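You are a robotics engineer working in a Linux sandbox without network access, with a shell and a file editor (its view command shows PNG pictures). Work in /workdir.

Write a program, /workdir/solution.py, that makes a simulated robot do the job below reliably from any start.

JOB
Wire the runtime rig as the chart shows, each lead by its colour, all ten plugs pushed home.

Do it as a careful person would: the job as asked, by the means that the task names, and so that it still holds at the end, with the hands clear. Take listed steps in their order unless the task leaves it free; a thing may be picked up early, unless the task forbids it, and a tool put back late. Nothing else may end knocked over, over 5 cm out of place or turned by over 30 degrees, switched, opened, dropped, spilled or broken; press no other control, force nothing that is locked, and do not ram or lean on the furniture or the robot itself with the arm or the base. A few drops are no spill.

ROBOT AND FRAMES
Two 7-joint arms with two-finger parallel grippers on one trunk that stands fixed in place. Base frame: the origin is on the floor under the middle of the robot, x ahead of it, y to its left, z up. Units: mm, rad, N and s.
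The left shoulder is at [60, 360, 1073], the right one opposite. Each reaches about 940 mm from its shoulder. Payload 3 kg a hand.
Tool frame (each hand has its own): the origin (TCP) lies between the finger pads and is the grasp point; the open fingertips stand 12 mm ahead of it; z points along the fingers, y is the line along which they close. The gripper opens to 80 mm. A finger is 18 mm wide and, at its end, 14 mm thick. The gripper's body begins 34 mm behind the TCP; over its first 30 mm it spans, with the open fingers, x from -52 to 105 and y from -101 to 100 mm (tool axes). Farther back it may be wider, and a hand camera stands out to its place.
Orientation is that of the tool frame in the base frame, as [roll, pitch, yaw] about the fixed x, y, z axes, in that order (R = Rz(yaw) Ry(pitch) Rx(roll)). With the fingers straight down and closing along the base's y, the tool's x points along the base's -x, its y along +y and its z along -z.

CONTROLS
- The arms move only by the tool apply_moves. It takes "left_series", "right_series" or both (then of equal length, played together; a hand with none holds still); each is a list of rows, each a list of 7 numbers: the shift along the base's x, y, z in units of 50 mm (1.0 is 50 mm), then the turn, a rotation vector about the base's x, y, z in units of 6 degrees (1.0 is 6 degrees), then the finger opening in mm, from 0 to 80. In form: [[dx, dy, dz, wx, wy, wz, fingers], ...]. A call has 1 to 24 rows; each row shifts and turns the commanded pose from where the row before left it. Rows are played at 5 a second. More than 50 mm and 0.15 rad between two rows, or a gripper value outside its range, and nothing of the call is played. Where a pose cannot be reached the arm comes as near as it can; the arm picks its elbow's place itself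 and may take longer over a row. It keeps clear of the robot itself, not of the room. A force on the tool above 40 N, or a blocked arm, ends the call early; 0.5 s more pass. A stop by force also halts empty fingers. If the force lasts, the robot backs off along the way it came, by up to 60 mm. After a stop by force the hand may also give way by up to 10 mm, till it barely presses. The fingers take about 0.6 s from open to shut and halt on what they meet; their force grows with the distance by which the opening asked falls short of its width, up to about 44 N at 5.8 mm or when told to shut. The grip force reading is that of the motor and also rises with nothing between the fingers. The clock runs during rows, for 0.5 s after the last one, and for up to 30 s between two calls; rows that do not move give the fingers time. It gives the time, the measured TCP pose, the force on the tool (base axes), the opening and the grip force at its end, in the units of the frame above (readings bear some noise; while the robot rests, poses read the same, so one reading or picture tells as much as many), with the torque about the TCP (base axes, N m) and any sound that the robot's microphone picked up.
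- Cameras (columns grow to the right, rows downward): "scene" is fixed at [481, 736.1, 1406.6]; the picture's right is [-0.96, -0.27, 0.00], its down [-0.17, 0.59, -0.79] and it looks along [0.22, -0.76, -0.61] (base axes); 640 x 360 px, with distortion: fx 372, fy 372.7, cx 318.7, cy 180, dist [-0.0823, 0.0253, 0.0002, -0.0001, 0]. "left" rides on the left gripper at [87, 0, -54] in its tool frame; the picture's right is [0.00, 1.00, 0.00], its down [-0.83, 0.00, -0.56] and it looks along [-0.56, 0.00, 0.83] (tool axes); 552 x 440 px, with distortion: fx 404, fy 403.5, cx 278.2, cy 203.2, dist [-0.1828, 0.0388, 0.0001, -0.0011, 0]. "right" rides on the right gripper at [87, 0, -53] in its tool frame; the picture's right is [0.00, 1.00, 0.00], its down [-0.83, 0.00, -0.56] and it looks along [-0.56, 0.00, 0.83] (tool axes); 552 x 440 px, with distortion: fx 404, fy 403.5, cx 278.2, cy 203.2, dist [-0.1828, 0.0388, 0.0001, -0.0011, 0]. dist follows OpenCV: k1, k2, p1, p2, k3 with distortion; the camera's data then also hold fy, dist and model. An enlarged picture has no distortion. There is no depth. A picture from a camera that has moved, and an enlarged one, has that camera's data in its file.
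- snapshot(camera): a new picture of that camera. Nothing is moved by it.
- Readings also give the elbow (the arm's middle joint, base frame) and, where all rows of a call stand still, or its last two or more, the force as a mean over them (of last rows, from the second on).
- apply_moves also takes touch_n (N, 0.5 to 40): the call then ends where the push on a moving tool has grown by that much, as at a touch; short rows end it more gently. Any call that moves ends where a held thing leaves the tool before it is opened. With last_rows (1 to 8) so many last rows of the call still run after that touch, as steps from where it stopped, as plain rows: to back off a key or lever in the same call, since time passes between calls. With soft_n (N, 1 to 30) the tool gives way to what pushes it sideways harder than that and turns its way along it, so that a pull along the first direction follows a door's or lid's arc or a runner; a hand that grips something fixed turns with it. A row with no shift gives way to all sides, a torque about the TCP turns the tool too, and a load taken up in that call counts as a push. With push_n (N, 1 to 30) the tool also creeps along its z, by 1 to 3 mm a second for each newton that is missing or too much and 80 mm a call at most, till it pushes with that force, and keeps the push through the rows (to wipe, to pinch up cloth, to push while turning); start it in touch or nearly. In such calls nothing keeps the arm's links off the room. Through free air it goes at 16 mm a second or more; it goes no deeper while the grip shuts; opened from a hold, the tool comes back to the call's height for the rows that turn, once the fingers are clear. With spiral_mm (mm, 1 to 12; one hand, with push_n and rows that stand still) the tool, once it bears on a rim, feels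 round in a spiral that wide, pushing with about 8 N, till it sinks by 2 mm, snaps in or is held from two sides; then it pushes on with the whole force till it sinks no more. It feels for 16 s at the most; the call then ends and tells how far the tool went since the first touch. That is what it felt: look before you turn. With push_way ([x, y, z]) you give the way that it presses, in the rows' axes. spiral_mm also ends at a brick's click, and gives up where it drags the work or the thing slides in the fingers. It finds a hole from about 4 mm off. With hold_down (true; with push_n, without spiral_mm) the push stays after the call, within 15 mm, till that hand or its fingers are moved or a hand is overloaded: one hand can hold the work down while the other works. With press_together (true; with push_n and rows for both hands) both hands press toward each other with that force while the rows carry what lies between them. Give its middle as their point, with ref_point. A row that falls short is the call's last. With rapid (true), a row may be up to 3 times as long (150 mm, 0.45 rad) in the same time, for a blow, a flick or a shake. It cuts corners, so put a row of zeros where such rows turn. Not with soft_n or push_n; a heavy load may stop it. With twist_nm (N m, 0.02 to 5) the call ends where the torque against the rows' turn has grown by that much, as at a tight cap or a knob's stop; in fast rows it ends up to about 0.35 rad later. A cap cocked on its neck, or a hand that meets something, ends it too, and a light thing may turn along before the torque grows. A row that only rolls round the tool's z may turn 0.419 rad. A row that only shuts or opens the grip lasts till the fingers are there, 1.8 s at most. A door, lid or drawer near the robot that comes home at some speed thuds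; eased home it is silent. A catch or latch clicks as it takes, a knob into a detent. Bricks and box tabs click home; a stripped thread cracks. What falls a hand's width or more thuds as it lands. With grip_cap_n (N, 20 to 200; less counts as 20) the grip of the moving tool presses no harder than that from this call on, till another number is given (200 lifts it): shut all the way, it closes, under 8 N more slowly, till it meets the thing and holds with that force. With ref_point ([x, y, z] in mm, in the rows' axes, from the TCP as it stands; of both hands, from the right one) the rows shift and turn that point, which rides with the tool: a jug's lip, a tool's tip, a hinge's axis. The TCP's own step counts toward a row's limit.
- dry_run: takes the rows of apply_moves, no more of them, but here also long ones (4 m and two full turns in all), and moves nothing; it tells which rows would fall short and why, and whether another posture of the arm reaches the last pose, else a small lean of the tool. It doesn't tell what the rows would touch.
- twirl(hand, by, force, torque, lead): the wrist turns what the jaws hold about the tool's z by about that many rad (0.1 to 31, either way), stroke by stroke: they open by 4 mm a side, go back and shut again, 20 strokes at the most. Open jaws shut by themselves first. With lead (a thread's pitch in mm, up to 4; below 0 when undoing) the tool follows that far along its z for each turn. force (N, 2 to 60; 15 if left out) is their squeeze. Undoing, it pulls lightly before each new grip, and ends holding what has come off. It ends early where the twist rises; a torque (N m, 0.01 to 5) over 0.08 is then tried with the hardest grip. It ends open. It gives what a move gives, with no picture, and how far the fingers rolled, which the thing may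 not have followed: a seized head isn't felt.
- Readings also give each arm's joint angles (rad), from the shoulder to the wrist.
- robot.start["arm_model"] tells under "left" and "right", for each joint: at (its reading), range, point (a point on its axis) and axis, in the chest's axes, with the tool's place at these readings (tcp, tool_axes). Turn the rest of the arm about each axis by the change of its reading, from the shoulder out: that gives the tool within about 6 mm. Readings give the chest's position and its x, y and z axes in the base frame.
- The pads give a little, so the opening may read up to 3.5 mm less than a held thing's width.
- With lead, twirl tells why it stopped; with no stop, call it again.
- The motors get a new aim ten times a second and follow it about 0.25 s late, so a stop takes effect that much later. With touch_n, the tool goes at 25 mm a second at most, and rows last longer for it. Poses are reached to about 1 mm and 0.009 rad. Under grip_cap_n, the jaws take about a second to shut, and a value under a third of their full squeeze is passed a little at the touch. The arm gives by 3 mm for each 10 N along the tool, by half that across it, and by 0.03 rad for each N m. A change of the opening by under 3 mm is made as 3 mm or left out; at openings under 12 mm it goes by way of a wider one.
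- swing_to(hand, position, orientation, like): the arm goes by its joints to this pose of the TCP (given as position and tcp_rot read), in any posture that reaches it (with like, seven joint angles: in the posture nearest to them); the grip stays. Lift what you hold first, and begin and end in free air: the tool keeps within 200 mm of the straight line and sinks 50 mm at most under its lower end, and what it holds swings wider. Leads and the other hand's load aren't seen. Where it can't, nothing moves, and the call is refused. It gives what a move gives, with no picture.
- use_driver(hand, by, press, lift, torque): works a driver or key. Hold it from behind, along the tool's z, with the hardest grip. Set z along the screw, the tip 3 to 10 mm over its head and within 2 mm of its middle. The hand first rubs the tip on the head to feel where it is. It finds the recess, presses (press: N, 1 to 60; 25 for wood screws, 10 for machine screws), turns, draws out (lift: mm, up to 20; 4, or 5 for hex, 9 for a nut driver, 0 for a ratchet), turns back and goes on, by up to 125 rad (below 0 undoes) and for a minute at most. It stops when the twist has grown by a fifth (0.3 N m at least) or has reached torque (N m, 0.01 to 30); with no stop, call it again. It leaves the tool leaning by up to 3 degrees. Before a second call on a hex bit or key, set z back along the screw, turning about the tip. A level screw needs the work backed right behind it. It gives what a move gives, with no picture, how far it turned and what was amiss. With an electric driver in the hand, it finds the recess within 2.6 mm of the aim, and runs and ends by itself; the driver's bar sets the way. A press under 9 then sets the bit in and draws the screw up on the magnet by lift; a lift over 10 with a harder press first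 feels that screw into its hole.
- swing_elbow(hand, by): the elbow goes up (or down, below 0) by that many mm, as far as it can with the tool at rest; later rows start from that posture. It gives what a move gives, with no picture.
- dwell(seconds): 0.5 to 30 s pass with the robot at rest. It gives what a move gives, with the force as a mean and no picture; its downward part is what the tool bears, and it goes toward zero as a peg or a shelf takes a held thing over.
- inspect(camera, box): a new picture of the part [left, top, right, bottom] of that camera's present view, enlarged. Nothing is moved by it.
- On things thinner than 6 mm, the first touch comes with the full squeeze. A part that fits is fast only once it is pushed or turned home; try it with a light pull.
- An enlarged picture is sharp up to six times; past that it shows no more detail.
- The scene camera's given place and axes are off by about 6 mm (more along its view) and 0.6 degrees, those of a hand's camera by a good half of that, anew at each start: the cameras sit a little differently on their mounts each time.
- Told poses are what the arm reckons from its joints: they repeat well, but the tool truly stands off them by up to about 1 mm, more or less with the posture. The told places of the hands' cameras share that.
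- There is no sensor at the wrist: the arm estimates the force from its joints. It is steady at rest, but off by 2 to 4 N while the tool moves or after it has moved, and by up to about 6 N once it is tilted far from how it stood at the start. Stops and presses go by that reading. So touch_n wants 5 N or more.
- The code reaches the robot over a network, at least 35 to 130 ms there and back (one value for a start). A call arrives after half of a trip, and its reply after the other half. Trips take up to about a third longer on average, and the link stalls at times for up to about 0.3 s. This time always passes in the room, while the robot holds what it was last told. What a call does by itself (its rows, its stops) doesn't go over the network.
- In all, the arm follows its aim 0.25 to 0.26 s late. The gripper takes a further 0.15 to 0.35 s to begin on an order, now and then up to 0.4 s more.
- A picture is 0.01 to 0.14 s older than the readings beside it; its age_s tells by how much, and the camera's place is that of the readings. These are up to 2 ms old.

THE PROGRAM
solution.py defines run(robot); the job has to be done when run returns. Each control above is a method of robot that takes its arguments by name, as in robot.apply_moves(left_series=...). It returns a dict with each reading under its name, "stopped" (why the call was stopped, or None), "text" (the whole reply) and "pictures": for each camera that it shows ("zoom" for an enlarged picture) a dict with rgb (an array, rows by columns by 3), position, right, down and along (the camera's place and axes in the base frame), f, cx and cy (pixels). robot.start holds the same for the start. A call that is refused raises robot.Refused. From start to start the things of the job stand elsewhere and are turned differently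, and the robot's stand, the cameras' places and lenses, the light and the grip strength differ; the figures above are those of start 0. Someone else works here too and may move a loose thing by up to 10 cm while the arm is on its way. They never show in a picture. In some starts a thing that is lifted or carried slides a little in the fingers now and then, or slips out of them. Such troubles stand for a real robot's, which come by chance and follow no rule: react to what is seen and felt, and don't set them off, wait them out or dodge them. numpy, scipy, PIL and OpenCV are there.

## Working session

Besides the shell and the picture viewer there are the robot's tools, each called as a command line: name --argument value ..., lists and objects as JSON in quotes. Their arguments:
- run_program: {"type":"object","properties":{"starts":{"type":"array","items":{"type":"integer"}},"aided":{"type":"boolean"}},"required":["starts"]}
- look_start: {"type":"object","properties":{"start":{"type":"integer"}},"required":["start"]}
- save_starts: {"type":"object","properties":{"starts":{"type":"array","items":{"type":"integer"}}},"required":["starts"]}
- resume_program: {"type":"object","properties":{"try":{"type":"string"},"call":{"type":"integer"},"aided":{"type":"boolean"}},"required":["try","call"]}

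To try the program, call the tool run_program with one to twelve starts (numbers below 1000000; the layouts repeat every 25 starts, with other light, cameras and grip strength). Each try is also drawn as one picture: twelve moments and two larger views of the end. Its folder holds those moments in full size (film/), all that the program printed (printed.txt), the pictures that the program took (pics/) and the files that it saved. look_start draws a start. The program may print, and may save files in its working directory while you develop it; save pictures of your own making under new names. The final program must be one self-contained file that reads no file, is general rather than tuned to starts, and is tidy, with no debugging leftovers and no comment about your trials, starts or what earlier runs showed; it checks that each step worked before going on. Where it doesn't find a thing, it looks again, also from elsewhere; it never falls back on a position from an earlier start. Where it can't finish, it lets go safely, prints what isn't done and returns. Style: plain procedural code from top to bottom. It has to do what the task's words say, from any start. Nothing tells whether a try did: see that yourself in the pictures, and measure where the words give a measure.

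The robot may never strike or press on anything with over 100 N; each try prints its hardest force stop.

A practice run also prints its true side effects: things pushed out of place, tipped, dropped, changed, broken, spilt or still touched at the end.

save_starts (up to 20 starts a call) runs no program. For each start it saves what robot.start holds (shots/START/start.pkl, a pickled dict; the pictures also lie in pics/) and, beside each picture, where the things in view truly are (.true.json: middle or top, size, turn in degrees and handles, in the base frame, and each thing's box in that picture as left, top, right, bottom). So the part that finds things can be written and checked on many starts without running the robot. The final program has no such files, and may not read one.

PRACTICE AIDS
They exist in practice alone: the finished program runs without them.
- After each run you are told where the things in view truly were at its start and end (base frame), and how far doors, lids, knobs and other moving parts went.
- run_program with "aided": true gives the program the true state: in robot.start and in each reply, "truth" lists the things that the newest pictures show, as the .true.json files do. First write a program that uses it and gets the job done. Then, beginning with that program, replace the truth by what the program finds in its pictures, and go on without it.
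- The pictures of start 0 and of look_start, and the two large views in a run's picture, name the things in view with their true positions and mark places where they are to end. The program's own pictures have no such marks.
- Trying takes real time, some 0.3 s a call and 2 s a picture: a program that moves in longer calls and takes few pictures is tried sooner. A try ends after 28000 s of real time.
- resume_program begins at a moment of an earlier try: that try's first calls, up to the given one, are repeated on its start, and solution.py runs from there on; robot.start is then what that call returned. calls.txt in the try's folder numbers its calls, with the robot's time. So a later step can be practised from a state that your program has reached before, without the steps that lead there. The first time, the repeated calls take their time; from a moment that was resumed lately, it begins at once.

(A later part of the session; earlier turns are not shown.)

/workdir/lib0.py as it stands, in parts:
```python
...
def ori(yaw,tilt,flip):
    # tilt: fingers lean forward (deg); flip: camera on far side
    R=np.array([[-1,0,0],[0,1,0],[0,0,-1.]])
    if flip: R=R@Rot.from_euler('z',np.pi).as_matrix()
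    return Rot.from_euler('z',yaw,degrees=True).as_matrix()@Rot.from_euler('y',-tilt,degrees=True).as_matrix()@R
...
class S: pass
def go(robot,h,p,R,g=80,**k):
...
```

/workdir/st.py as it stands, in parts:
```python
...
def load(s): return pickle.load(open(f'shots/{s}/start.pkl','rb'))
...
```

run_program --starts '[0]' --aided true

```text
start 0: the program ran to its end; ended at 29 s after 22 calls; force stops 0; side effects: none; picture: runs/004_start0/film.png
truly, at the start (base frame, mm): black lead middle [557.0, 136.0, 744.0]; black plug middle [651.0, 181.0, 746.0], turned -81.0 degrees; black plug middle [658.0, 117.0, 746.0], turned -85.0 degrees; red lead middle [594.0, 327.0, 743.0]; red plug middle [697.0, 339.0, 746.0], turned -102.0 degrees; red plug middle [684.0, 274.0, 746.0], turned -102.0 degrees; yellow lead middle [613.0, 72.0, 743.0]; yellow plug middle [711.0, 52.0, 746.0], turned -120.0 degrees; yellow plug middle [678.0, -5.0, 746.0], turned -122.0 degrees; green lead middle [512.0, -197.0, 742.0]; green plug middle [614.0, -189.0, 746.0], turned -105.0 degrees; green plug middle [597.0, -253.0, 746.0], turned -105.0 degrees; white lead middle [591.0, -142.0, 743.0]; white plug middle [672.0, -93.0, 746.0], turned -67.0 degrees; white plug middle [698.0, -154.0, 746.0], turned -67.0 degrees; bench supply middle [850.0, 304.0, 795.0], turned -79.0 degrees
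truly, at the end (base frame, mm): black lead middle [557.0, 136.0, 744.0]; black plug middle [651.0, 181.0, 746.0], turned -81.0 degrees; black plug middle [658.0, 117.0, 746.0], turned -85.0 degrees; red lead middle [594.0, 327.0, 743.0]; red plug middle [697.0, 339.0, 746.0], turned -102.0 degrees; red plug middle [684.0, 274.0, 746.0], turned -102.0 degrees; yellow lead middle [613.0, 72.0, 743.0]; green lead middle [512.0, -197.0, 742.0]; green plug middle [614.0, -189.0, 746.0], turned -105.0 degrees; green plug middle [597.0, -253.0, 746.0], turned -105.0 degrees; white lead middle [591.0, -142.0, 743.0]; runtime logger middle [825.0, -241.0, 795.0], turned -98.0 degrees; bench supply middle [850.0, 304.0, 795.0], turned -79.0 degrees; driver box middle [835.0, 120.0, 788.0], turned -89.0 degrees; light sphere middle [866.0, -65.0, 817.0], turned -89.0 degrees
ft_elbow: [178.9, 346.9, 1376.9]
right_position: [469.5, -212.5, 1110.0]
right_tcp_rot: [-3.14, 0.0, -3.14]
right_force: [-0.5, 0.1, 0.9]
right_torque: [-0.01, -0.06, 0.04]
right_gripper_width: 80.0
right_gripper_force: 0.1
right_joint angles: [0.204, -0.374, 0.129, 2.358, 0.049, 1.154, 0.302]
right_elbow: [19.9, -358.2, 1397.1]
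left joints allow a turn about the tool's z of: [5.061, -0.698]
chest position: [-0.2, -0.0, 1072.9]
chest axes: [[1.0, 0.0, -0.0001], [0.0, 1.0, -0.0001], [0.0001, 0.0001, 1.0]]
left t 3.2 err [ 1.1  0.  -0.1] [-0.003 -0.002  0.005] q [-0.009, 0.447, 0.014, 2.089, -2.07, 0.009, 2.065] F [-0.3, -0.4, 0.4] []
taken
2.71 times; it has an f, cx and cy of its own
{'position': array([539.1, 280.9, 854.6]), 'right': array([0.005 , 1.    , 0.0029]), 'down': array([ 0.3561, -0.0045,  0.9345]), 'along': array([ 0.9345, -0.0036, -0.3561]), 'f': 1093.5, 'cx': 270.4, 'cy': 230.2, 'age_s': 0.033, 'rgb': (443, 552, 3)}
left t 4.8 err [-0.7 -0.3 -0.8] [-0.005 -0.004  0.002] q [0.112, 0.496, 0.223, 2.068, -1.6, 0.264, 1.792] F [0.4, 1.1, 1.1] []
left t 6.4 err [-0.5 -0.2  0.2] [-0.     0.002 -0.009] q [0.321, 0.684, 0.342, 1.78, -1.342, 0.527, 1.695] F [-0.8, 1.0, 1.0] []
left t 8.7 err [ 1.   0.2 -0.7] [0.007 0.005 0.007] q [-0.627, 0.25, 0.84, 2.189, -0.251, 0.794, 0.367] F [-0.5, 0.0, 0.2] []
right t 11.3 err [ 0.2 -0.1  0.7] [0.001 0.002 0.003] q [0.244, 0.45, -0.152, 2.091, -1.918, 0.01, 2.046] F [0.8, 0.2, 0.8] []
right t 13.3 err [-0.8 -0.4  0.1] [-0.002  0.002 -0.004] q [-0.293, 0.202, 0.538, 2.18, -0.143, 0.791, 0.332] F [0.4, 0.9, -1.6] []
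left t 16.6 err [-0.1  0.4 -0.2] [ 0.003  0.004 -0.002] q [-0.382, 0.197, 0.592, 2.194, -0.152, 0.785, 1.88] F [0.8, 0.3, 0.4] []
left t 20.2 err [-1.1  1.1  0.4] [ 0.002 -0.     0.457] q [1.443, 1.723, -1.829, 2.077, 1.583, 1.871, 2.072] F [0.8, 1.2, 0.0] []
left t 21.0 err [-1.6  3.4 48.7] [-0.169 -0.752  0.429] q [1.452, 1.723, -1.82, 2.098, 1.6, 1.857, 2.072] F [-0.3, 1.6, 1.1] []
right t 24.3 err [ 0.1 -0.7 -0.6] [-0.    -0.001  0.006] q [-0.106, 0.19, 0.347, 2.176, -0.091, 0.789, 1.874] F [-0.6, 0.3, 1.7] []
right t 27.1 err [ 0.5  0.3 -0.1] [-0.002  0.005 -0.609] q [1.546, 1.035, -1.527, 2.087, 1.115, 1.279, 2.07] F [-0.2, 0.0, -0.7] []
right t 27.9 err [-0.2 -0.2 49.2] [ 0.23  -0.74  -0.558] q [1.557, 1.052, -1.536, 2.101, 1.145, 1.276, 2.073] F [0.6, 0.9, -0.8] []
left t 29.1 err [-80.3 -35.8 145.4] [-0.168 -0.735  0.431] q [1.459, 1.726, -1.812, 2.11, 1.618, 1.84, 2.068] F [0.1, 1.1, 0.2] []
```

```bash
cd /workdir; ls runs/004_start0 runs/004_start0/pics; head -c 1500 runs/004_start0/printed.txt; cat runs/004_start0/calls.txt | cut -c1-150; cat > mm.py <<'E'
import sys,cv2,numpy as np
# mm.py out cols scale files...
out,cols,sc=sys.argv[1],int(sys.argv[2]),float(sys.argv[3])
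ims=[cv2.imread(f) for f in sys.argv[4:]]
for im,f in zip(ims,sys.argv[4:]): cv2.putText(im,f.split('/')[-1][:-4],(3,14),0,0.5,(0,255,255),1)
H=max(i.shape[0] for i in ims);W=max(i.shape[1] for i in ims)
ims=[np.pad(i,((0,H-i.shape[0]),(0,W-i.shape[1]),(0,0))) for i in ims]
while len(ims)%cols: ims.append(ims[0]*0)
m=np.vstack([np.hstack(ims[i:i+cols]) for i in range(0,len(ims),cols)])
cv2.imwrite(out,cv2.resize(m,None,fx=sc,fy=sc,interpolation=cv2.INTER_AREA if sc<1 else cv2.INTER_CUBIC))
E
python3 mm.py tmp/a.png 3 1 $(ls runs/004_start0/pics/*.png | grep -v 000_)
```

```text
runs/004_start0:
calls.txt
ex1.pkl
film
film.png
pics
printed.txt
solution.py

runs/004_start0/pics:
000_left.json
000_left.png
000_right.json
000_right.png
000_scene.json
000_scene.png
003_left.json
003_left.png
004_zoom.json
004_zoom.png
006_left.json
006_left.png
009_left.json
009_left.png
012_right.json
012_right.png
024_left.json
024_left.png
025_scene.json
025_scene.png
026_zoom.json
026_zoom.png
['Refused', 'start']
left t 2.0 err [-0.7  0.4  0.6] [ 0.005  0.    -0.005] q [0.243, 0.12, -0.19, 2.41, -1.318, 0.01, 1.381] F [0.0, -1.0, 2.5] []
time: 2.0
left_position: [599.3, 250.4, 950.6]
left_tcp_rot: [-3.135, 0.611, -3.133]
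left_force: [0.0, -1.0, 2.5]
left_torque: [0.04, -0.07, 0.06]
left_gripper_width: 80.0
left_gripper_force: 0.0
left_joint angles: [0.243, 0.12, -0.19, 2.41, -1.318, 0.01, 1.381]
left_elbow: [178.9, 346.9, 1376.9]
right_position: [469.5, -212.5, 1110.0]
right_tcp_rot: [-3.14, 0.0, -3.14]
right_force: [-0.5, 0.1, 0.9]
right_torque: [-0.01, -0.06, 0.04]
right_gripper_width: 80.0
right_gripper_force: 0.1
right_joint angles: [0.204, -0.374, 0.129, 2.358, 0.049, 1.154, 0.302]
right_elbow: [19.9, -358.2, 1397.1]
left joints allow a turn about the tool's z of: [5.061, -0.698]
chest position: [-0.2, -0.0, 1072.9]
chest axes: [[1.0, 0.0, -0.0001], [0.0, 1.0, -0.0001], [0.0001, 0.0001, 1.0]]
left t 3.2 err [ 1.1  0.  -0.1] [-0.003 -0.002  0.005] q [-0.009, 0.447, 0.014, 2.089, -2.07, 0.009, 2.065] F [-0.3, -0.4, 0.4] []
taken
2.71 times; it has an f, cx and cy of its own
{'position': array([539.1, 280.9, 854.6]), 'right': array([0.005 , 1.    , 0.0029]), 'down': array([ 0.3561, -0.0045,  0.9345]), 'along': array([ 0.9345, -0.0036, -0.3561]), 'f': 1093.5, 'cx': 270.4, 'cy': 230.2, 'age_s': 0.033, 'rgb': (443, 552, 3)}
left t 4.8 err [-0.7 -0.3 -0.8] [-0.005 -0.004  0.002] q [0.112, 0.496, 0.223, 2.068, -1.6, 0.264, 1.792] F [0.4, 1.1, 1.1] []
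left t 6.4 err [1 2.0 s apply_moves
2 3.2 s apply_moves
3 3.2 s snapshot
4 3.3 s inspect
5 4.8 s apply_moves
6 4.9 s snapshot
7 6.4 s apply_moves
8 6.5 s snapshot
9 8.7 s apply_moves
10 11.3 s apply_moves
11 11.3 s snapshot
12 13.3 s apply_moves
13 16.6 s apply_moves
14 20.2 s apply_moves
15 21.0 s apply_moves
16 24.3 s apply_moves
17 27.1 s apply_moves
18 27.9 s apply_moves
19 29.1 s apply_moves
20 29.2 s snapshot
21 29.2 s snapshot
22 29.3 s inspect
```

View /workdir/tmp/a.png

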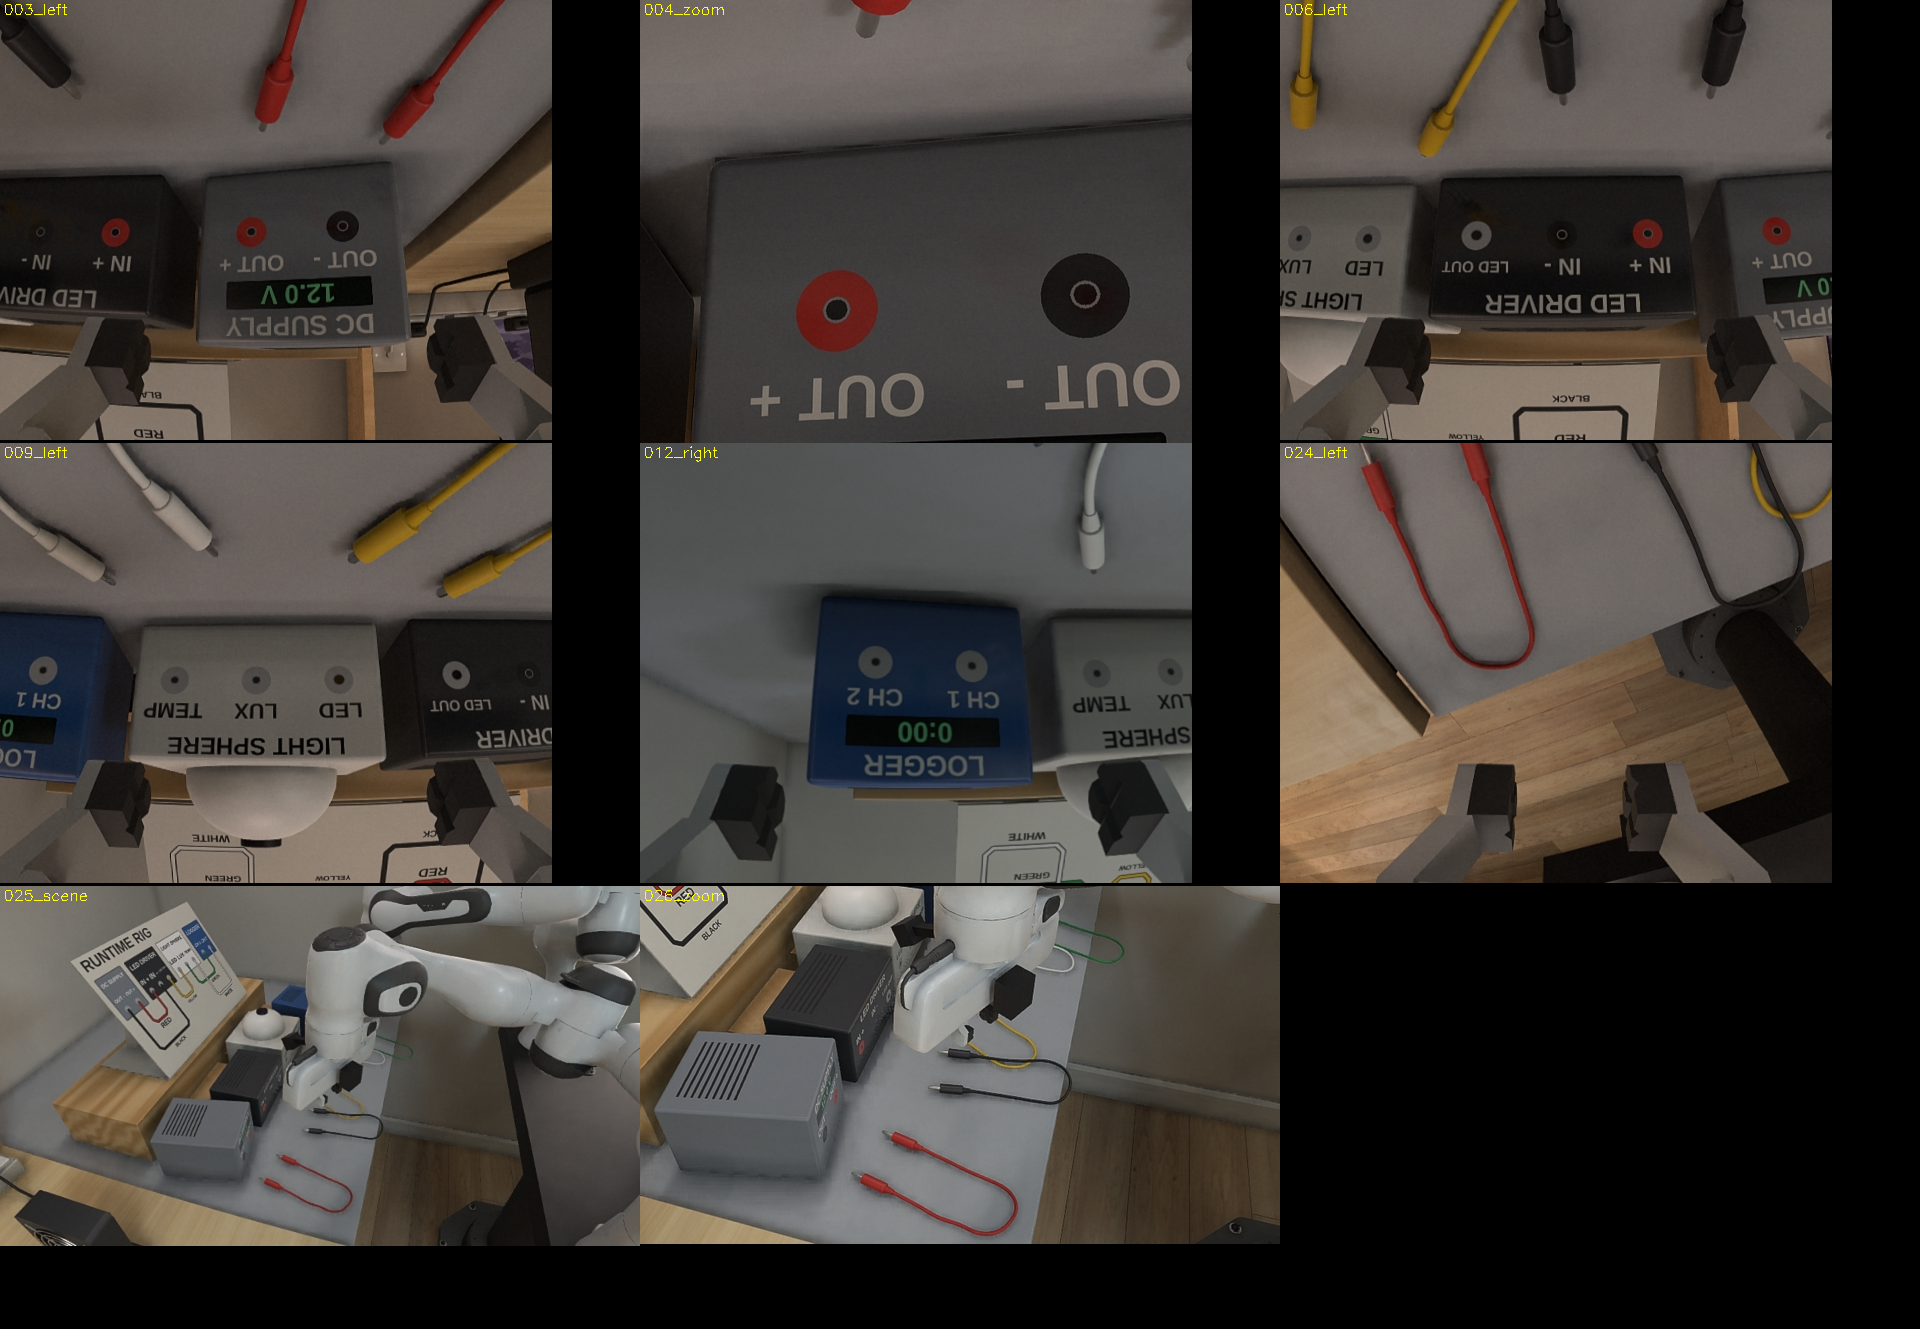

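```bash
cd /workdir; cat lib0.py > solution.py; cat >> solution.py <<'E'
def look(c,t,updown):
    # tool pose so that the camera at c looks at t; picture's down ~ updown
    a=np.array(t,float)-c; a/=np.linalg.norm(a)
    d=np.array(updown,float); d-=a*(a@d); d/=np.linalg.norm(d)
    rr=np.cross(d,a)
    C=np.array([[0,1,0],[-0.826,0,-0.5637],[-0.5637,0,0.826]]).T
    R=np.stack([rr,d,a],1)@C.T
    return np.array(c)-R@np.array([87,0,-54]),R
def run(robot):
    S.r=robot.start
    out={}
    # plugs from above
    for n,h,t in (('red','left',[690,306,746]),('blk','left',[655,150,746]),('yel','left',[695,24,746])):
        p,R=look([t[0]-60,t[1],960],t,[1,0,0]); go(robot,h,p,R)
        out[n]=robot.inspect(camera=h,box=[178,123,378,283])
    go(robot,'left',[600,250,1000],ori(0,0,0))
    for n,h,t in (('wht','right',[685,-123,746]),('grn','right',[605,-220,746])):
        p,R=look([t[0]-60,t[1],960],t,[1,0,0]); go(robot,h,p,R)
        out[n]=robot.inspect(camera=h,box=[178,123,378,283])
    # side view of the left hand
    go(robot,'right',[600,-230,1000],ori(0,0,0))
    go(robot,'left',[600,200,950],ori(0,0,0),20)
    p,R=look([600,-230,1000],[600,200,1000],[0,0,1]); go(robot,'right',p,R)
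    out['side']=robot.inspect(camera='right',box=[128,83,428,323])
    out['side2']=robot.inspect(camera='right',box=[228,203,328,283])
    go(robot,'left',[600,200,950],ori(-90,0,0),20)
    out['back']=robot.inspect(camera='right',box=[128,83,428,323])
    out['back2']=robot.inspect(camera='right',box=[228,203,328,283])
    go(robot,'left',[600,200,950],ori(0,0,1),20)
    out['side3']=robot.inspect(camera='right',box=[128,83,428,323])
    go(robot,'right',[600,-230,1000],ori(0,0,0))
    go(robot,'right',[600,-230,950],ori(90,0,0))
    go(robot,'right',[600,-230,950],ori(0,0,1))
    for h,y in (('left',250),('right',-230)):
        go(robot,h,[600,y,900],ori(0,20,1))
        go(robot,h,[600,y,850],ori(0,40,1))
        go(robot,h,[650,y,800],ori(30,40,1))
        go(robot,h,[650,y,800],ori(-30,40,1))
        go(robot,h,[650,y,800],ori(0,40,1))
    go(robot,'left',[720,285,790],ori(10,40,1),30)
    out['e']=robot.snapshot(camera='left')
    out['sz']=robot.inspect(camera='scene',box=[200,170,400,330])
    pickle.dump(out,open('ex2.pkl','wb'))
E
```

```text
(no output)
```

run_program --starts '[0]' --aided true

```text
start 0: the program ran to its end; ended at 56 s after 37 calls; force stops 0; side effects: none; picture: runs/005_start0/film.png
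truly, at the start (base frame, mm): black lead middle [557.0, 136.0, 744.0]; black plug middle [651.0, 181.0, 746.0], turned -81.0 degrees; black plug middle [658.0, 117.0, 746.0], turned -85.0 degrees; red lead middle [594.0, 327.0, 743.0]; red plug middle [697.0, 339.0, 746.0], turned -102.0 degrees; red plug middle [684.0, 274.0, 746.0], turned -102.0 degrees; yellow lead middle [613.0, 72.0, 743.0]; yellow plug middle [711.0, 52.0, 746.0], turned -120.0 degrees; yellow plug middle [678.0, -5.0, 746.0], turned -122.0 degrees; green lead middle [512.0, -197.0, 742.0]; green plug middle [614.0, -189.0, 746.0], turned -105.0 degrees; green plug middle [597.0, -253.0, 746.0], turned -105.0 degrees; white lead middle [591.0, -142.0, 743.0]; white plug middle [672.0, -93.0, 746.0], turned -67.0 degrees; white plug middle [698.0, -154.0, 746.0], turned -67.0 degrees; bench supply middle [850.0, 304.0, 795.0], turned -79.0 degrees
truly, at the end (base frame, mm): black lead middle [557.0, 136.0, 744.0]; red lead middle [594.0, 327.0, 743.0]; red plug middle [697.0, 339.0, 746.0], turned -102.0 degrees; red plug middle [684.0, 274.0, 746.0], turned -102.0 degrees; yellow plug middle [678.0, -5.0, 746.0], turned -122.0 degrees; green plug middle [614.0, -189.0, 746.0], turned -105.0 degrees; green plug middle [597.0, -253.0, 746.0], turned -105.0 degrees; white lead middle [591.0, -142.0, 743.0]; white plug middle [672.0, -93.0, 746.0], turned -67.0 degrees; white plug middle [698.0, -154.0, 746.0], turned -67.0 degrees; bench supply middle [850.0, 304.0, 795.0], turned -79.0 degrees; runtime logger middle [825.0, -241.0, 795.0], turned -98.0 degrees; driver box middle [835.0, 120.0, 788.0], turned -89.0 degrees; light sphere middle [866.0, -65.0, 817.0], turned -89.0 degrees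; fume fan middle [900.0, 580.0, 845.0], turned 180.0 degrees; fume fan rotor middle [900.0, 584.0, 862.0], turned to 0.0 degrees (shut 0.0, open 360.0)
truly, parts that move: fume fan rotor turns from 0 (shut) to 360 (open) degrees: 0 at the start, 0 to 0 on the way, 0 at the end
7, 0.908, 0.246] F [0.9, 0.3, 0.4] []
left t 15.2 err [ 0.3  0.3 -0.3] [ 0.002 -0.003 -0.002] q [0.22, 0.201, 0.068, 2.145, -0.016, 0.799, 0.3] F [-0.6, 1.5, 1.2] []
right t 18.7 err [ 0.  -0.3 -0.7] [-0.004 -0.003 -0.003] q [0.028, 0.133, 0.143, 2.131, 1.154, 1.08, -2.103] F [1.0, -1.0, 0.3] []
left t 22.2 err [ 0.4 -0.5  0. ] [0.    0.004 0.007] q [0.072, 0.202, 0.22, 2.149, -0.063, 0.792, -1.244] F [-0.1, 1.4, -0.9] []
left t 25.6 err [ 0.3 -0.3 -0.2] [0.004 0.004 0.   ] q [-0.086, 0.213, 0.38, 2.149, -0.106, 0.794, -2.78] F [0.7, 0.8, 0.3] []
right t 30.0 err [-0.6 -1.2  0.5] [0.001 0.002 0.002] q [0.129, 0.099, 0.108, 2.138, -0.014, 0.902, 0.246] F [0.4, 0.7, -0.4] []
right t 33.4 err [-0.9  0.9 -0.6] [-0.     0.002 -0.005] q [0.033, 0.18, 0.208, 2.18, -0.052, 0.784, -1.302] F [0.3, 1.3, -0.1] []
right t 36.7 err [ 0.8 -0.9 -0.2] [0.001 0.003 0.003] q [-0.11, 0.19, 0.349, 2.176, -0.093, 0.787, -2.84] F [0.4, 2.1, 0.2] []
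left t 38.4 err [ 0.3 -0.1 -0.3] [ 0.002 -0.007 -0.004] q [-0.049, 0.215, 0.202, 2.417, -0.48, 0.195, -2.538] F [0.5, -0.2, 1.1] []
left t 40.8 err [-0.2  0.2  0.9] [ 0.001  0.004 -0.001] q [-0.717, 0.524, 0.831, 2.295, -2.265, 0.408, -1.054] F [-0.1, 0.1, 2.5] []
left t 42.3 err [ 0.   0.6 -1.6] [-0.002 -0.004  0.001] q [-0.492, 0.73, 0.745, 2.115, -1.909, 0.819, -0.935] F [-0.6, 0.2, 2.1] []
left t 44.7 err [-0.4 -0.7  1.9] [-0.005  0.005  0.003] q [-0.668, 0.864, 0.709, 1.93, -2.559, 0.047, -1.421] F [0.2, -0.7, -0.8] []
left t 46.2 err [ 0.3  0.2 -0.9] [ 0.008  0.002 -0.005] q [-0.641, 0.771, 0.757, 2.103, -2.302, 0.471, -1.141] F [-0.2, 0.2, -0.1] []
right t 47.4 err [-0.8  0.2 -0.1] [ 0.008  0.002 -0.004] q [0.012, 0.222, 0.175, 2.403, -0.541, 0.202, -2.457] F [0.7, 1.7, 1.0] []
right t 49.6 err [ 0.6 -0.5  0.3] [-0.007 -0.003 -0.002] q [-0.457, 0.45, 0.614, 2.26, -2.248, 0.332, -0.946] F [0.4, -0.1, 0.2] []
STOP stopped in row 4 (right hand): the arm was blocked; the commanded pose is now the measured one
right t 51.0 err [-23.2   1.2  24.5] [ 0.002 -0.001  0.251] q [-0.497, 0.628, 0.616, 2.089, -2.525, 0.195, -1.019] F [0.8, 0.1, 0.5] []
right t 52.9 err [-0.9 -2.1 -0.7] [-0.001  0.001  0.006] q [-0.264, 0.646, 0.541, 2.093, -1.817, 0.716, -0.881] F [-0.1, 0.7, -0.4] []
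right t 54.5 err [-0.1 -0.1  0.4] [-0.    -0.002 -0.003] q [-0.379, 0.668, 0.534, 2.063, -2.285, 0.37, -0.995] F [1.0, 1.4, 0.5] []
left t 55.9 err [0.2 0.6 0.5] [-0.    -0.    -0.002] q [-0.56, 0.869, 0.674, 1.892, -2.108, 0.506, -1.244] F [-0.8, 0.6, 1.2] []
```

```bash
cd /workdir; python3 mm.py tmp/a.png 4 0.87 $(ls runs/005_start0/pics/*.png | grep -v 000_)
```

```text
(no output)
```

View /workdir/tmp/a.png

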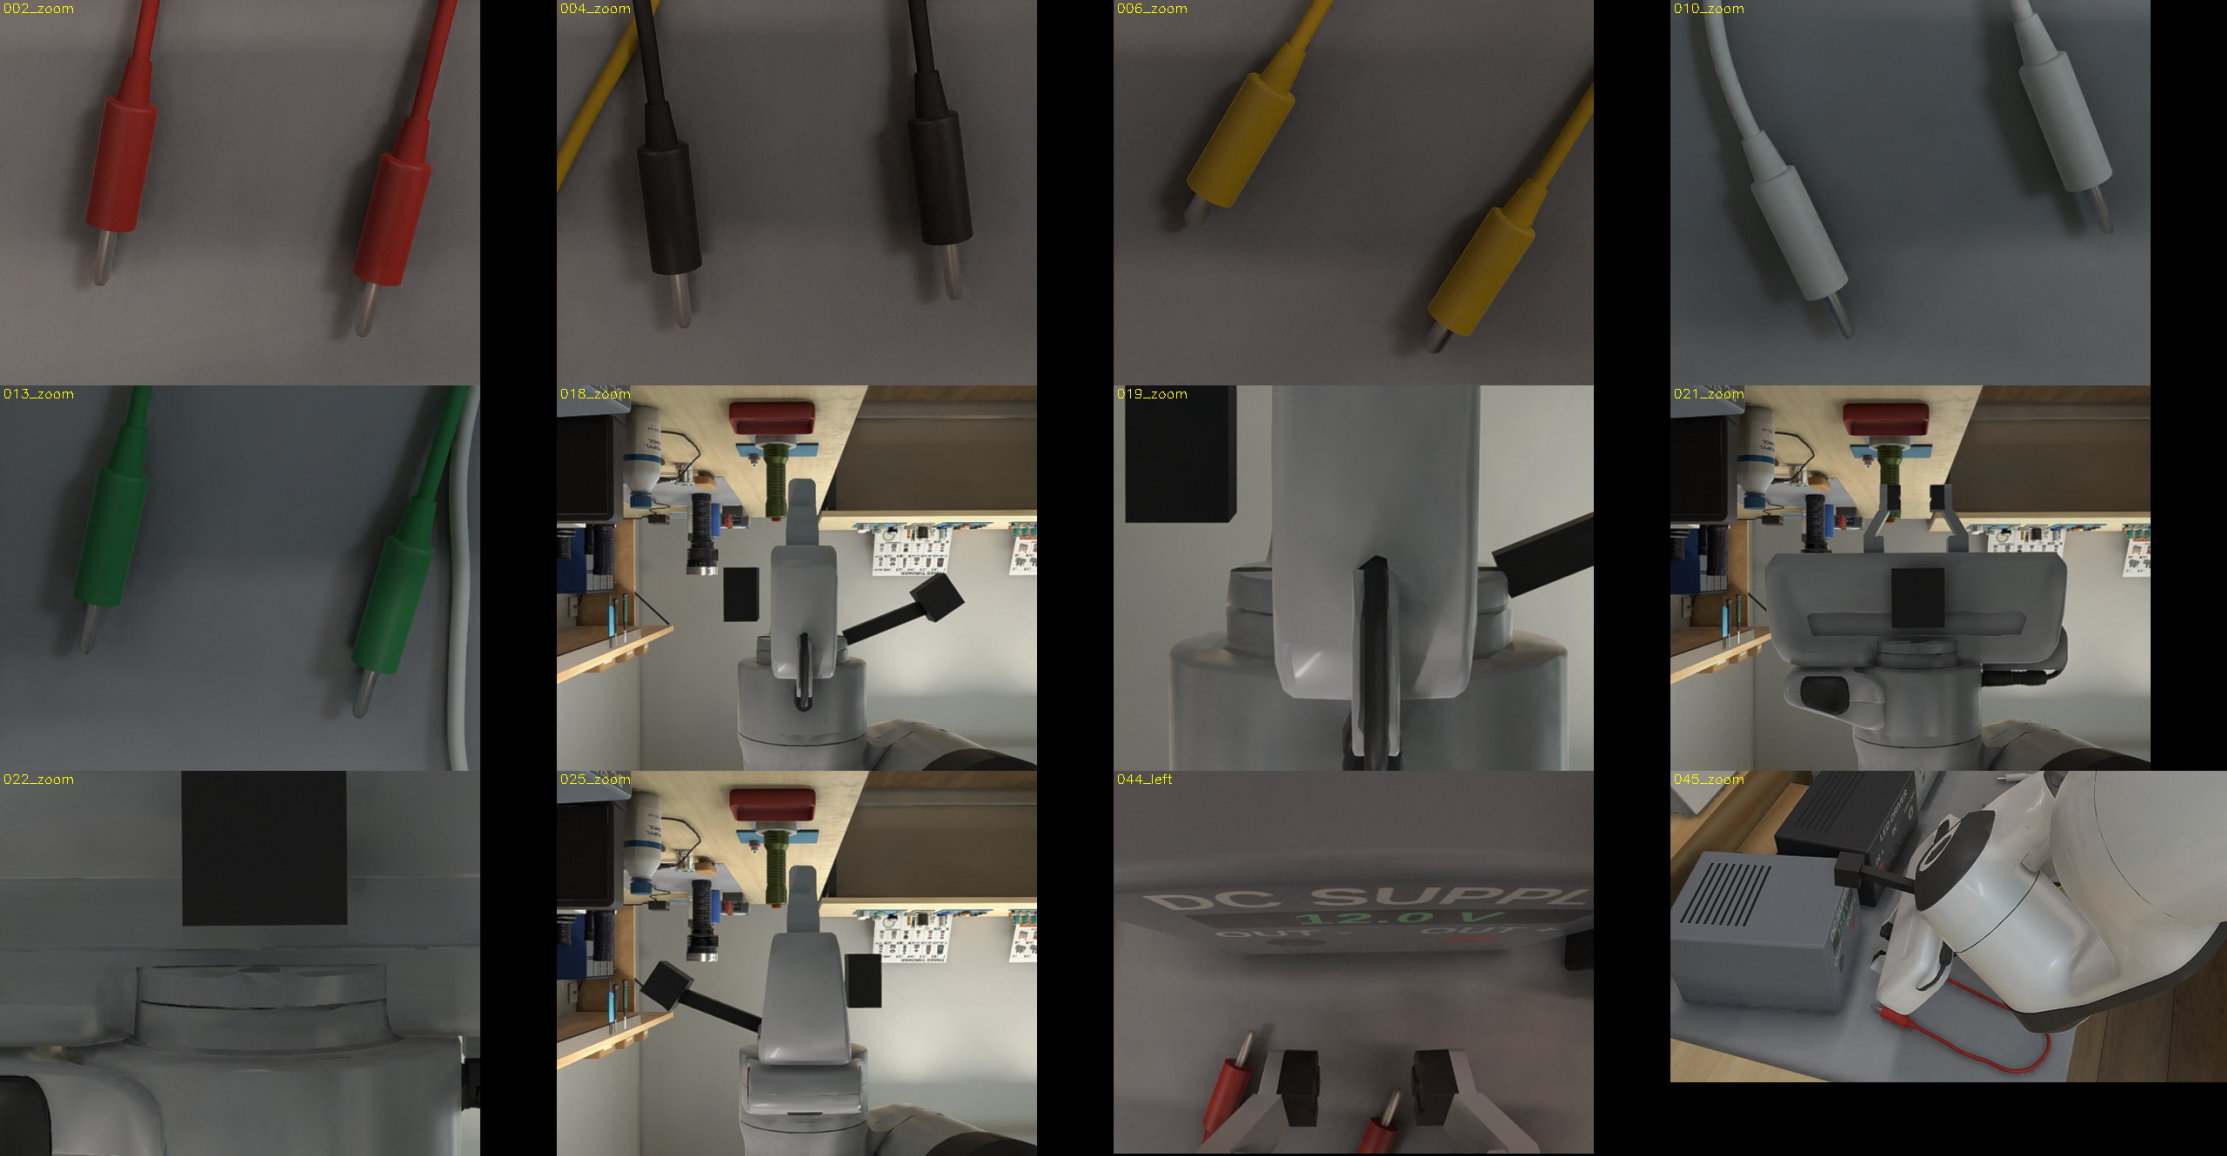

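```bash
cd /workdir; cat > cam.py <<'E'
import numpy as np, cv2, json, pickle
def loadpic(path):
    path=path.replace('.png','')
    d=json.load(open(path+'.json')); d={k:(np.array(v) if isinstance(v,list) else v) for k,v in d.items()}
    d['rgb']=cv2.imread(path+'.png')[:,:,::-1].copy(); return d
def proj(p,X):
    X=np.asarray(X,float); d=X-p['position']
    z=d@p['along']; x=d@p['right']/z; y=d@p['down']/z
    if 'dist' in p:
        k1,k2,p1,p2,k3=p['dist']; r=x*x+y*y; s=1+k1*r+k2*r*r+k3*r**3
        x,y=x*s+2*p1*x*y+p2*(r+2*x*x), y*s+p1*(r+2*y*y)+2*p2*x*y
    return np.stack([p['f']*x+p['cx'],p.get('fy',p['f'])*y+p['cy']],-1)
def plane_view(p,o,u,v,ur,vr,s):
    U,V=np.meshgrid(np.arange(ur[0],ur[1],1/s),np.arange(vr[0],vr[1],1/s))
    X=np.array(o,float)+U[...,None]*np.array(u,float)+V[...,None]*np.array(v,float)
    uv=proj(p,X).astype(np.float32)
    return cv2.remap(p['rgb'],uv[...,0],uv[...,1],cv2.INTER_CUBIC)
def grid(im,ur,vr,s,step=10):
    im=im.copy()
    for a in range(int(np.ceil(ur[0]/step))*step,int(ur[1]),step):
        x=int(round((a-ur[0])*s)); im[::4,x]=(0,255,255); cv2.putText(im,str(a),(x+1,10),0,0.33,(255,255,0),1)
    for a in range(int(np.ceil(vr[0]/step))*step,int(vr[1]),step):
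        y=int(round((a-vr[0])*s)); im[y,::4]=(0,255,255); cv2.putText(im,str(a),(1,y-1),0,0.33,(255,255,0),1)
    return im
def save(n,im): cv2.imwrite(n,np.ascontiguousarray(im[:,:,::-1]))
E
python3 - <<'E'
from cam import *
o=pickle.load(open('runs/005_start0/ex2.pkl','rb'))
for t in o['sz']['truth']: 
    if 'plug' not in t['name'] and 'lead' not in t['name']: print(t)
p=o['side']['pictures']['zoom']
a=grid(plane_view(p,[600,200,950],[-1,0,0],[0,0,-1],(-70,130),(-130,20),4),(-70,130),(-130,20),4)
p=o['back']['pictures']['zoom']
b=grid(plane_view(p,[600,200,950],[-1,0,0],[0,0,-1],(-110,110),(-130,20),4),(-110,110),(-130,20),4)
top=np.hstack([a,b])
ims=[]
for n,c,yaw in (('red',(684,274),-12),('yel',(678,-5),-32),('grn',(597,-253),-15)):
    p=o[n]['pictures']['zoom']; y=np.radians(yaw); u=[np.cos(y),np.sin(y),0]; v=[np.sin(y),-np.cos(y),0]
    im=plane_view(p,[*c,746],u,v,(-35,35),(-15,15),8); im=np.clip(im*1.8,0,255).astype(np.uint8)
    ims.append(grid(im,(-35,35),(-15,15),8,5))
save('tmp/a.png',np.vstack([top,np.hstack(ims)]))
E
```

```text
{'name': 'bench supply', 'centre': [850.0, 304.0, 795.0], 'size': [125.0, 170.0, 110.0], 'yaw': -79.0, 'tilt': 0, 'foot_top_z': [740.0, 850.0]}
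```

View /workdir/tmp/a.png

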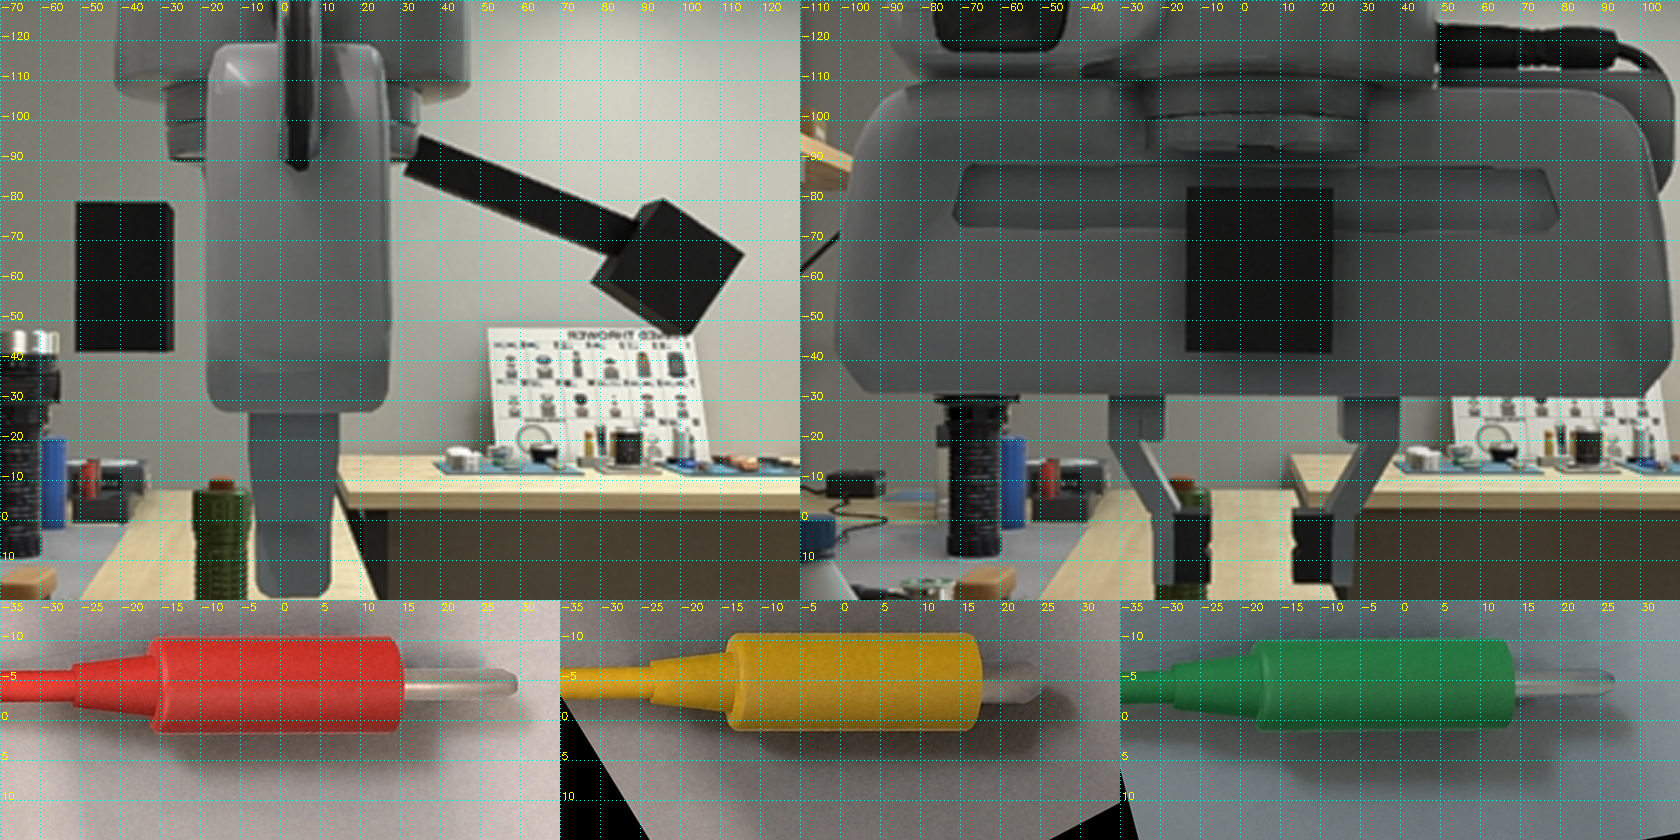

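```bash
cd /workdir
python3 - <<'E'
from cam import *
import glob
seen={}
for f in glob.glob('shots/*/pics/*.true.json'):
    for t in json.load(open(f))['things']:
        if 'plug' not in t['name'] and 'lead' not in t['name']: seen[t['name']]=t
o=pickle.load(open('runs/004_start0/ex1.pkl','rb'))
for k in o:
    for t in o[k]['truth']:
        if 'plug' not in t['name'] and 'lead' not in t['name']: seen[t['name']]=t
for t in seen.values(): print(t)
print([ (k,len(o[k]['truth'])) for k in o])
ims=[]
for k,h,c,yaw,dep in (('a','left',(850,304),11,170),('b','left',(835,120),1,seen['driver box']['size'][1]),('c','left',(866,-65),1,seen.get('light sphere',{'size':[0,150]})['size'][1]),('d','right',(825,-241),-8,seen['runtime logger']['size'][1])):
    p=o[k]['pictures'][h]; y=np.radians(yaw); n=np.array([np.cos(y),np.sin(y),0]); u=[np.sin(y),-np.cos(y),0]
    O=np.array([*c,740])-n*dep/2
    im=plane_view(p,O,u,[0,0,-1],(-100,100),(-120,10),4); im=np.clip(im*1.6,0,255).astype(np.uint8)
    ims.append(grid(im,(-100,100),(-120,10),4))
save('tmp/a.png',np.vstack([np.hstack(ims[:2]),np.hstack(ims[2:])]))
E
```

```text
{'name': 'bench supply', 'centre': [850.0, 304.0, 795.0], 'size': [125.0, 170.0, 110.0], 'yaw': -79.0, 'tilt': 0, 'foot_top_z': [740.0, 850.0]}
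{'name': 'runtime logger', 'centre': [825.0, -241.0, 795.0], 'size': [125.0, 120.0, 110.0], 'yaw': -98.0, 'tilt': 0, 'foot_top_z': [740.0, 850.0]}
{'name': 'driver box', 'centre': [835.0, 120.0, 788.0], 'size': [165.0, 120.0, 95.0], 'yaw': -89.0, 'tilt': 0, 'foot_top_z': [740.0, 835.0]}
{'name': 'light sphere', 'centre': [866.0, -65.0, 817.0], 'size': [165.0, 160.0, 153.0], 'yaw': -89.0, 'tilt': 0, 'foot_top_z': [740.0, 893.0]}
[('a', 16), ('az', 16), ('b', 16), ('c', 16), ('d', 16), ('e', 16), ('s', 16), ('sz', 16)]
```

View /workdir/tmp/a.png

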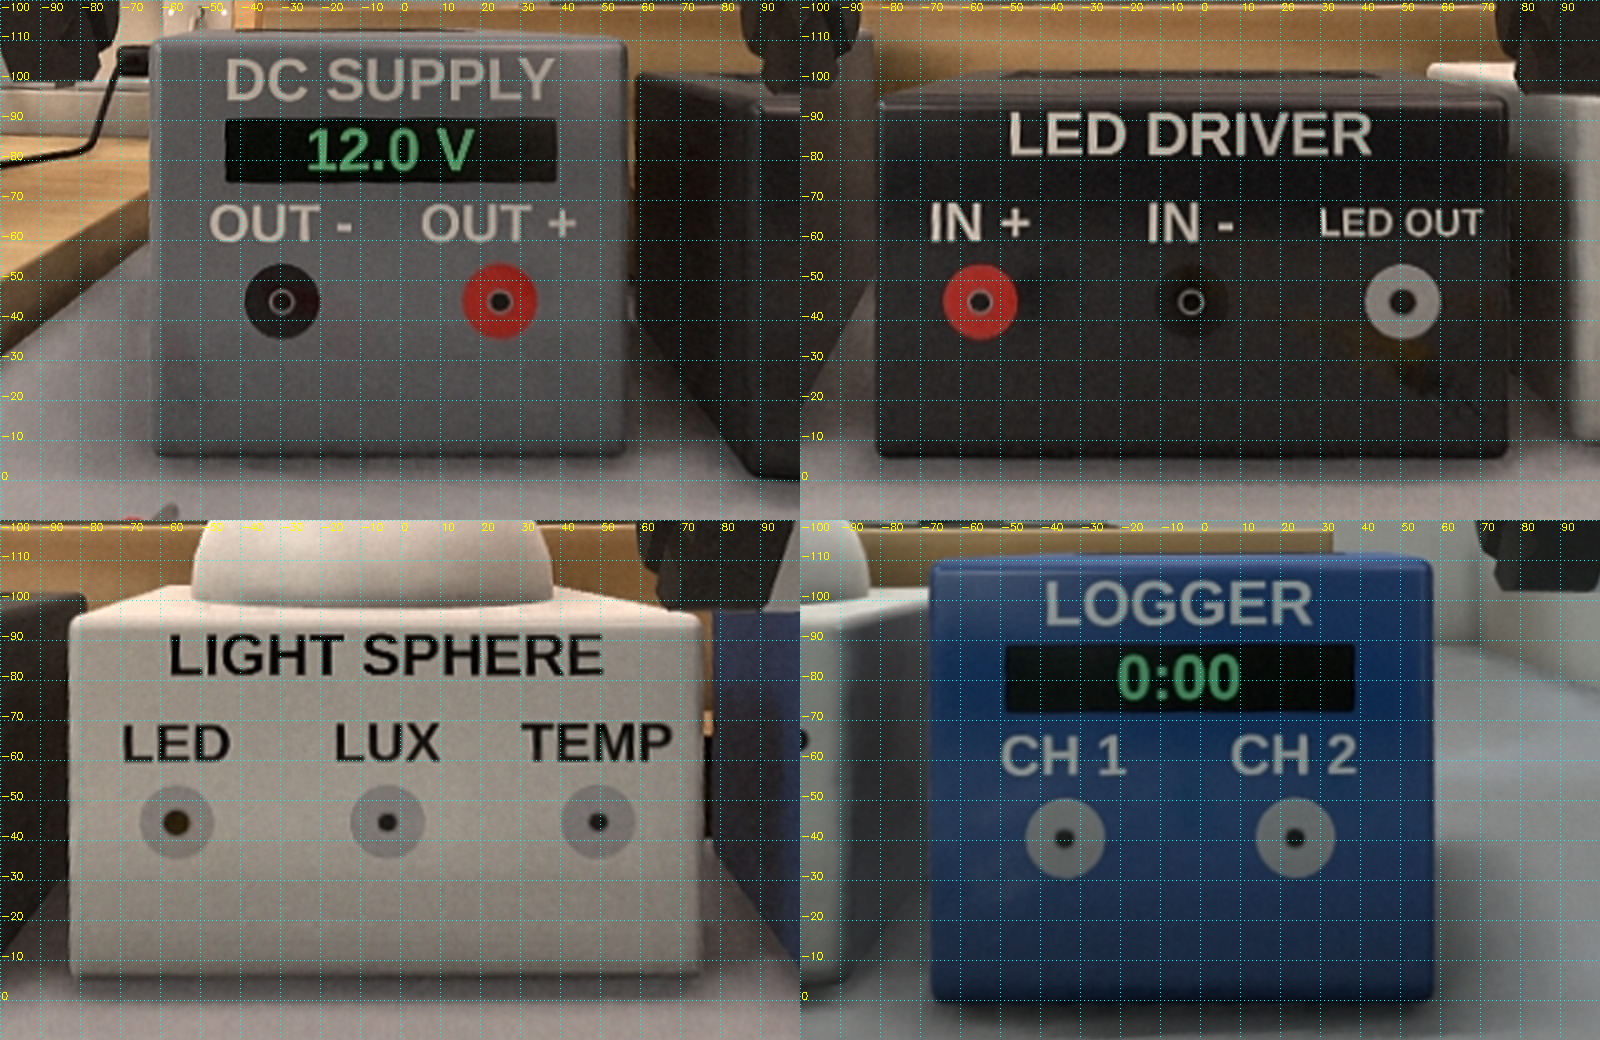

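```bash
cd /workdir
cat >> lib0.py <<'E'
def st(h,tag=''):
    r=S.r; print(tag,'t',r['time'],'p',r[h+'_position'],'rot',r[h+'_tcp_rot'],'F',r[h+'_force'],'T',r[h+'_torque'],'w',r[h+'_gripper_width'],r[h+'_gripper_force'],r['stopped'],[l for l in r['text'].split('\n') if not l.startswith(('left','right','chest','time'))])
def rel(robot,h,d,g,n=1,still=0,**k):
    S.r=robot.apply_moves(**{h+'_series':[list(np.array(d,float)/n/50)+[0,0,0,g]]*n+[[0]*6+[g]]*still},**k); st(h,str(np.round(d,1))); return S.r
def hd(yaw): return np.array([np.cos(np.radians(yaw)),np.sin(np.radians(yaw)),0])
E
cat lib0.py > solution.py; cat >> solution.py <<'E'
def run(robot):
    S.r=robot.start; h='left'
    go(robot,h,[600,250,950],ori(-90,0,0))
    go(robot,h,[600,250,950],ori(0,0,1))
    go(robot,h,[600,280,860],ori(-12,42,1),30,astep=0.06)
    for i in range(4): rel(robot,h,[0,0.3,0],30)
    for i in range(4): rel(robot,h,[0,-0.3,0],30)
    for i in range(3): rel(robot,h,[0,0,0.3],30)
    rel(robot,h,[0,0,0],30,4)
    P=np.array([697,339,746.])+hd(-12)*(14-21)
    go(robot,h,P+[0,0,40],ori(-12,42,1),30)
    robot.snapshot(camera=h)
    go(robot,h,P+[0,0,16],ori(-12,42,1),30); st(h)
    rel(robot,h,[0,0,-12],30,12,touch_n=5)
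    rel(robot,h,[0,0,1],30,1,2)
    robot.snapshot(camera=h)
    rel(robot,h,[0,0,0],0,1,3)
    robot.inspect(camera=h,box=[178,230,378,390])
    rel(robot,h,[0,0,34],0,3)
    robot.inspect(camera=h,box=[178,230,378,390])
    z=S.r[h+'_position'][2]
    K=np.array([772.0,259.8,z])
    go(robot,h,K-hd(11)*(35+50),ori(11,42,1),0,step=20,astep=0.06)
    robot.snapshot(camera=h)
    robot.inspect(camera=h,box=[128,150,428,390])
    robot.inspect(camera='scene',box=[200,170,400,330])
    go(robot,h,K-hd(11)*(35+6),ori(11,42,1),0,step=20,astep=0.06);st(h)
    robot.snapshot(camera=h)
    for i in range(12):
        r=rel(robot,h,hd(11)*2,0,1,2)
        if np.linalg.norm(r[h+'_force'])>30 or r['stopped']: break
    robot.snapshot(camera=h)
    robot.inspect(camera='scene',box=[200,170,400,330])
E
```

```text
(no output)
```

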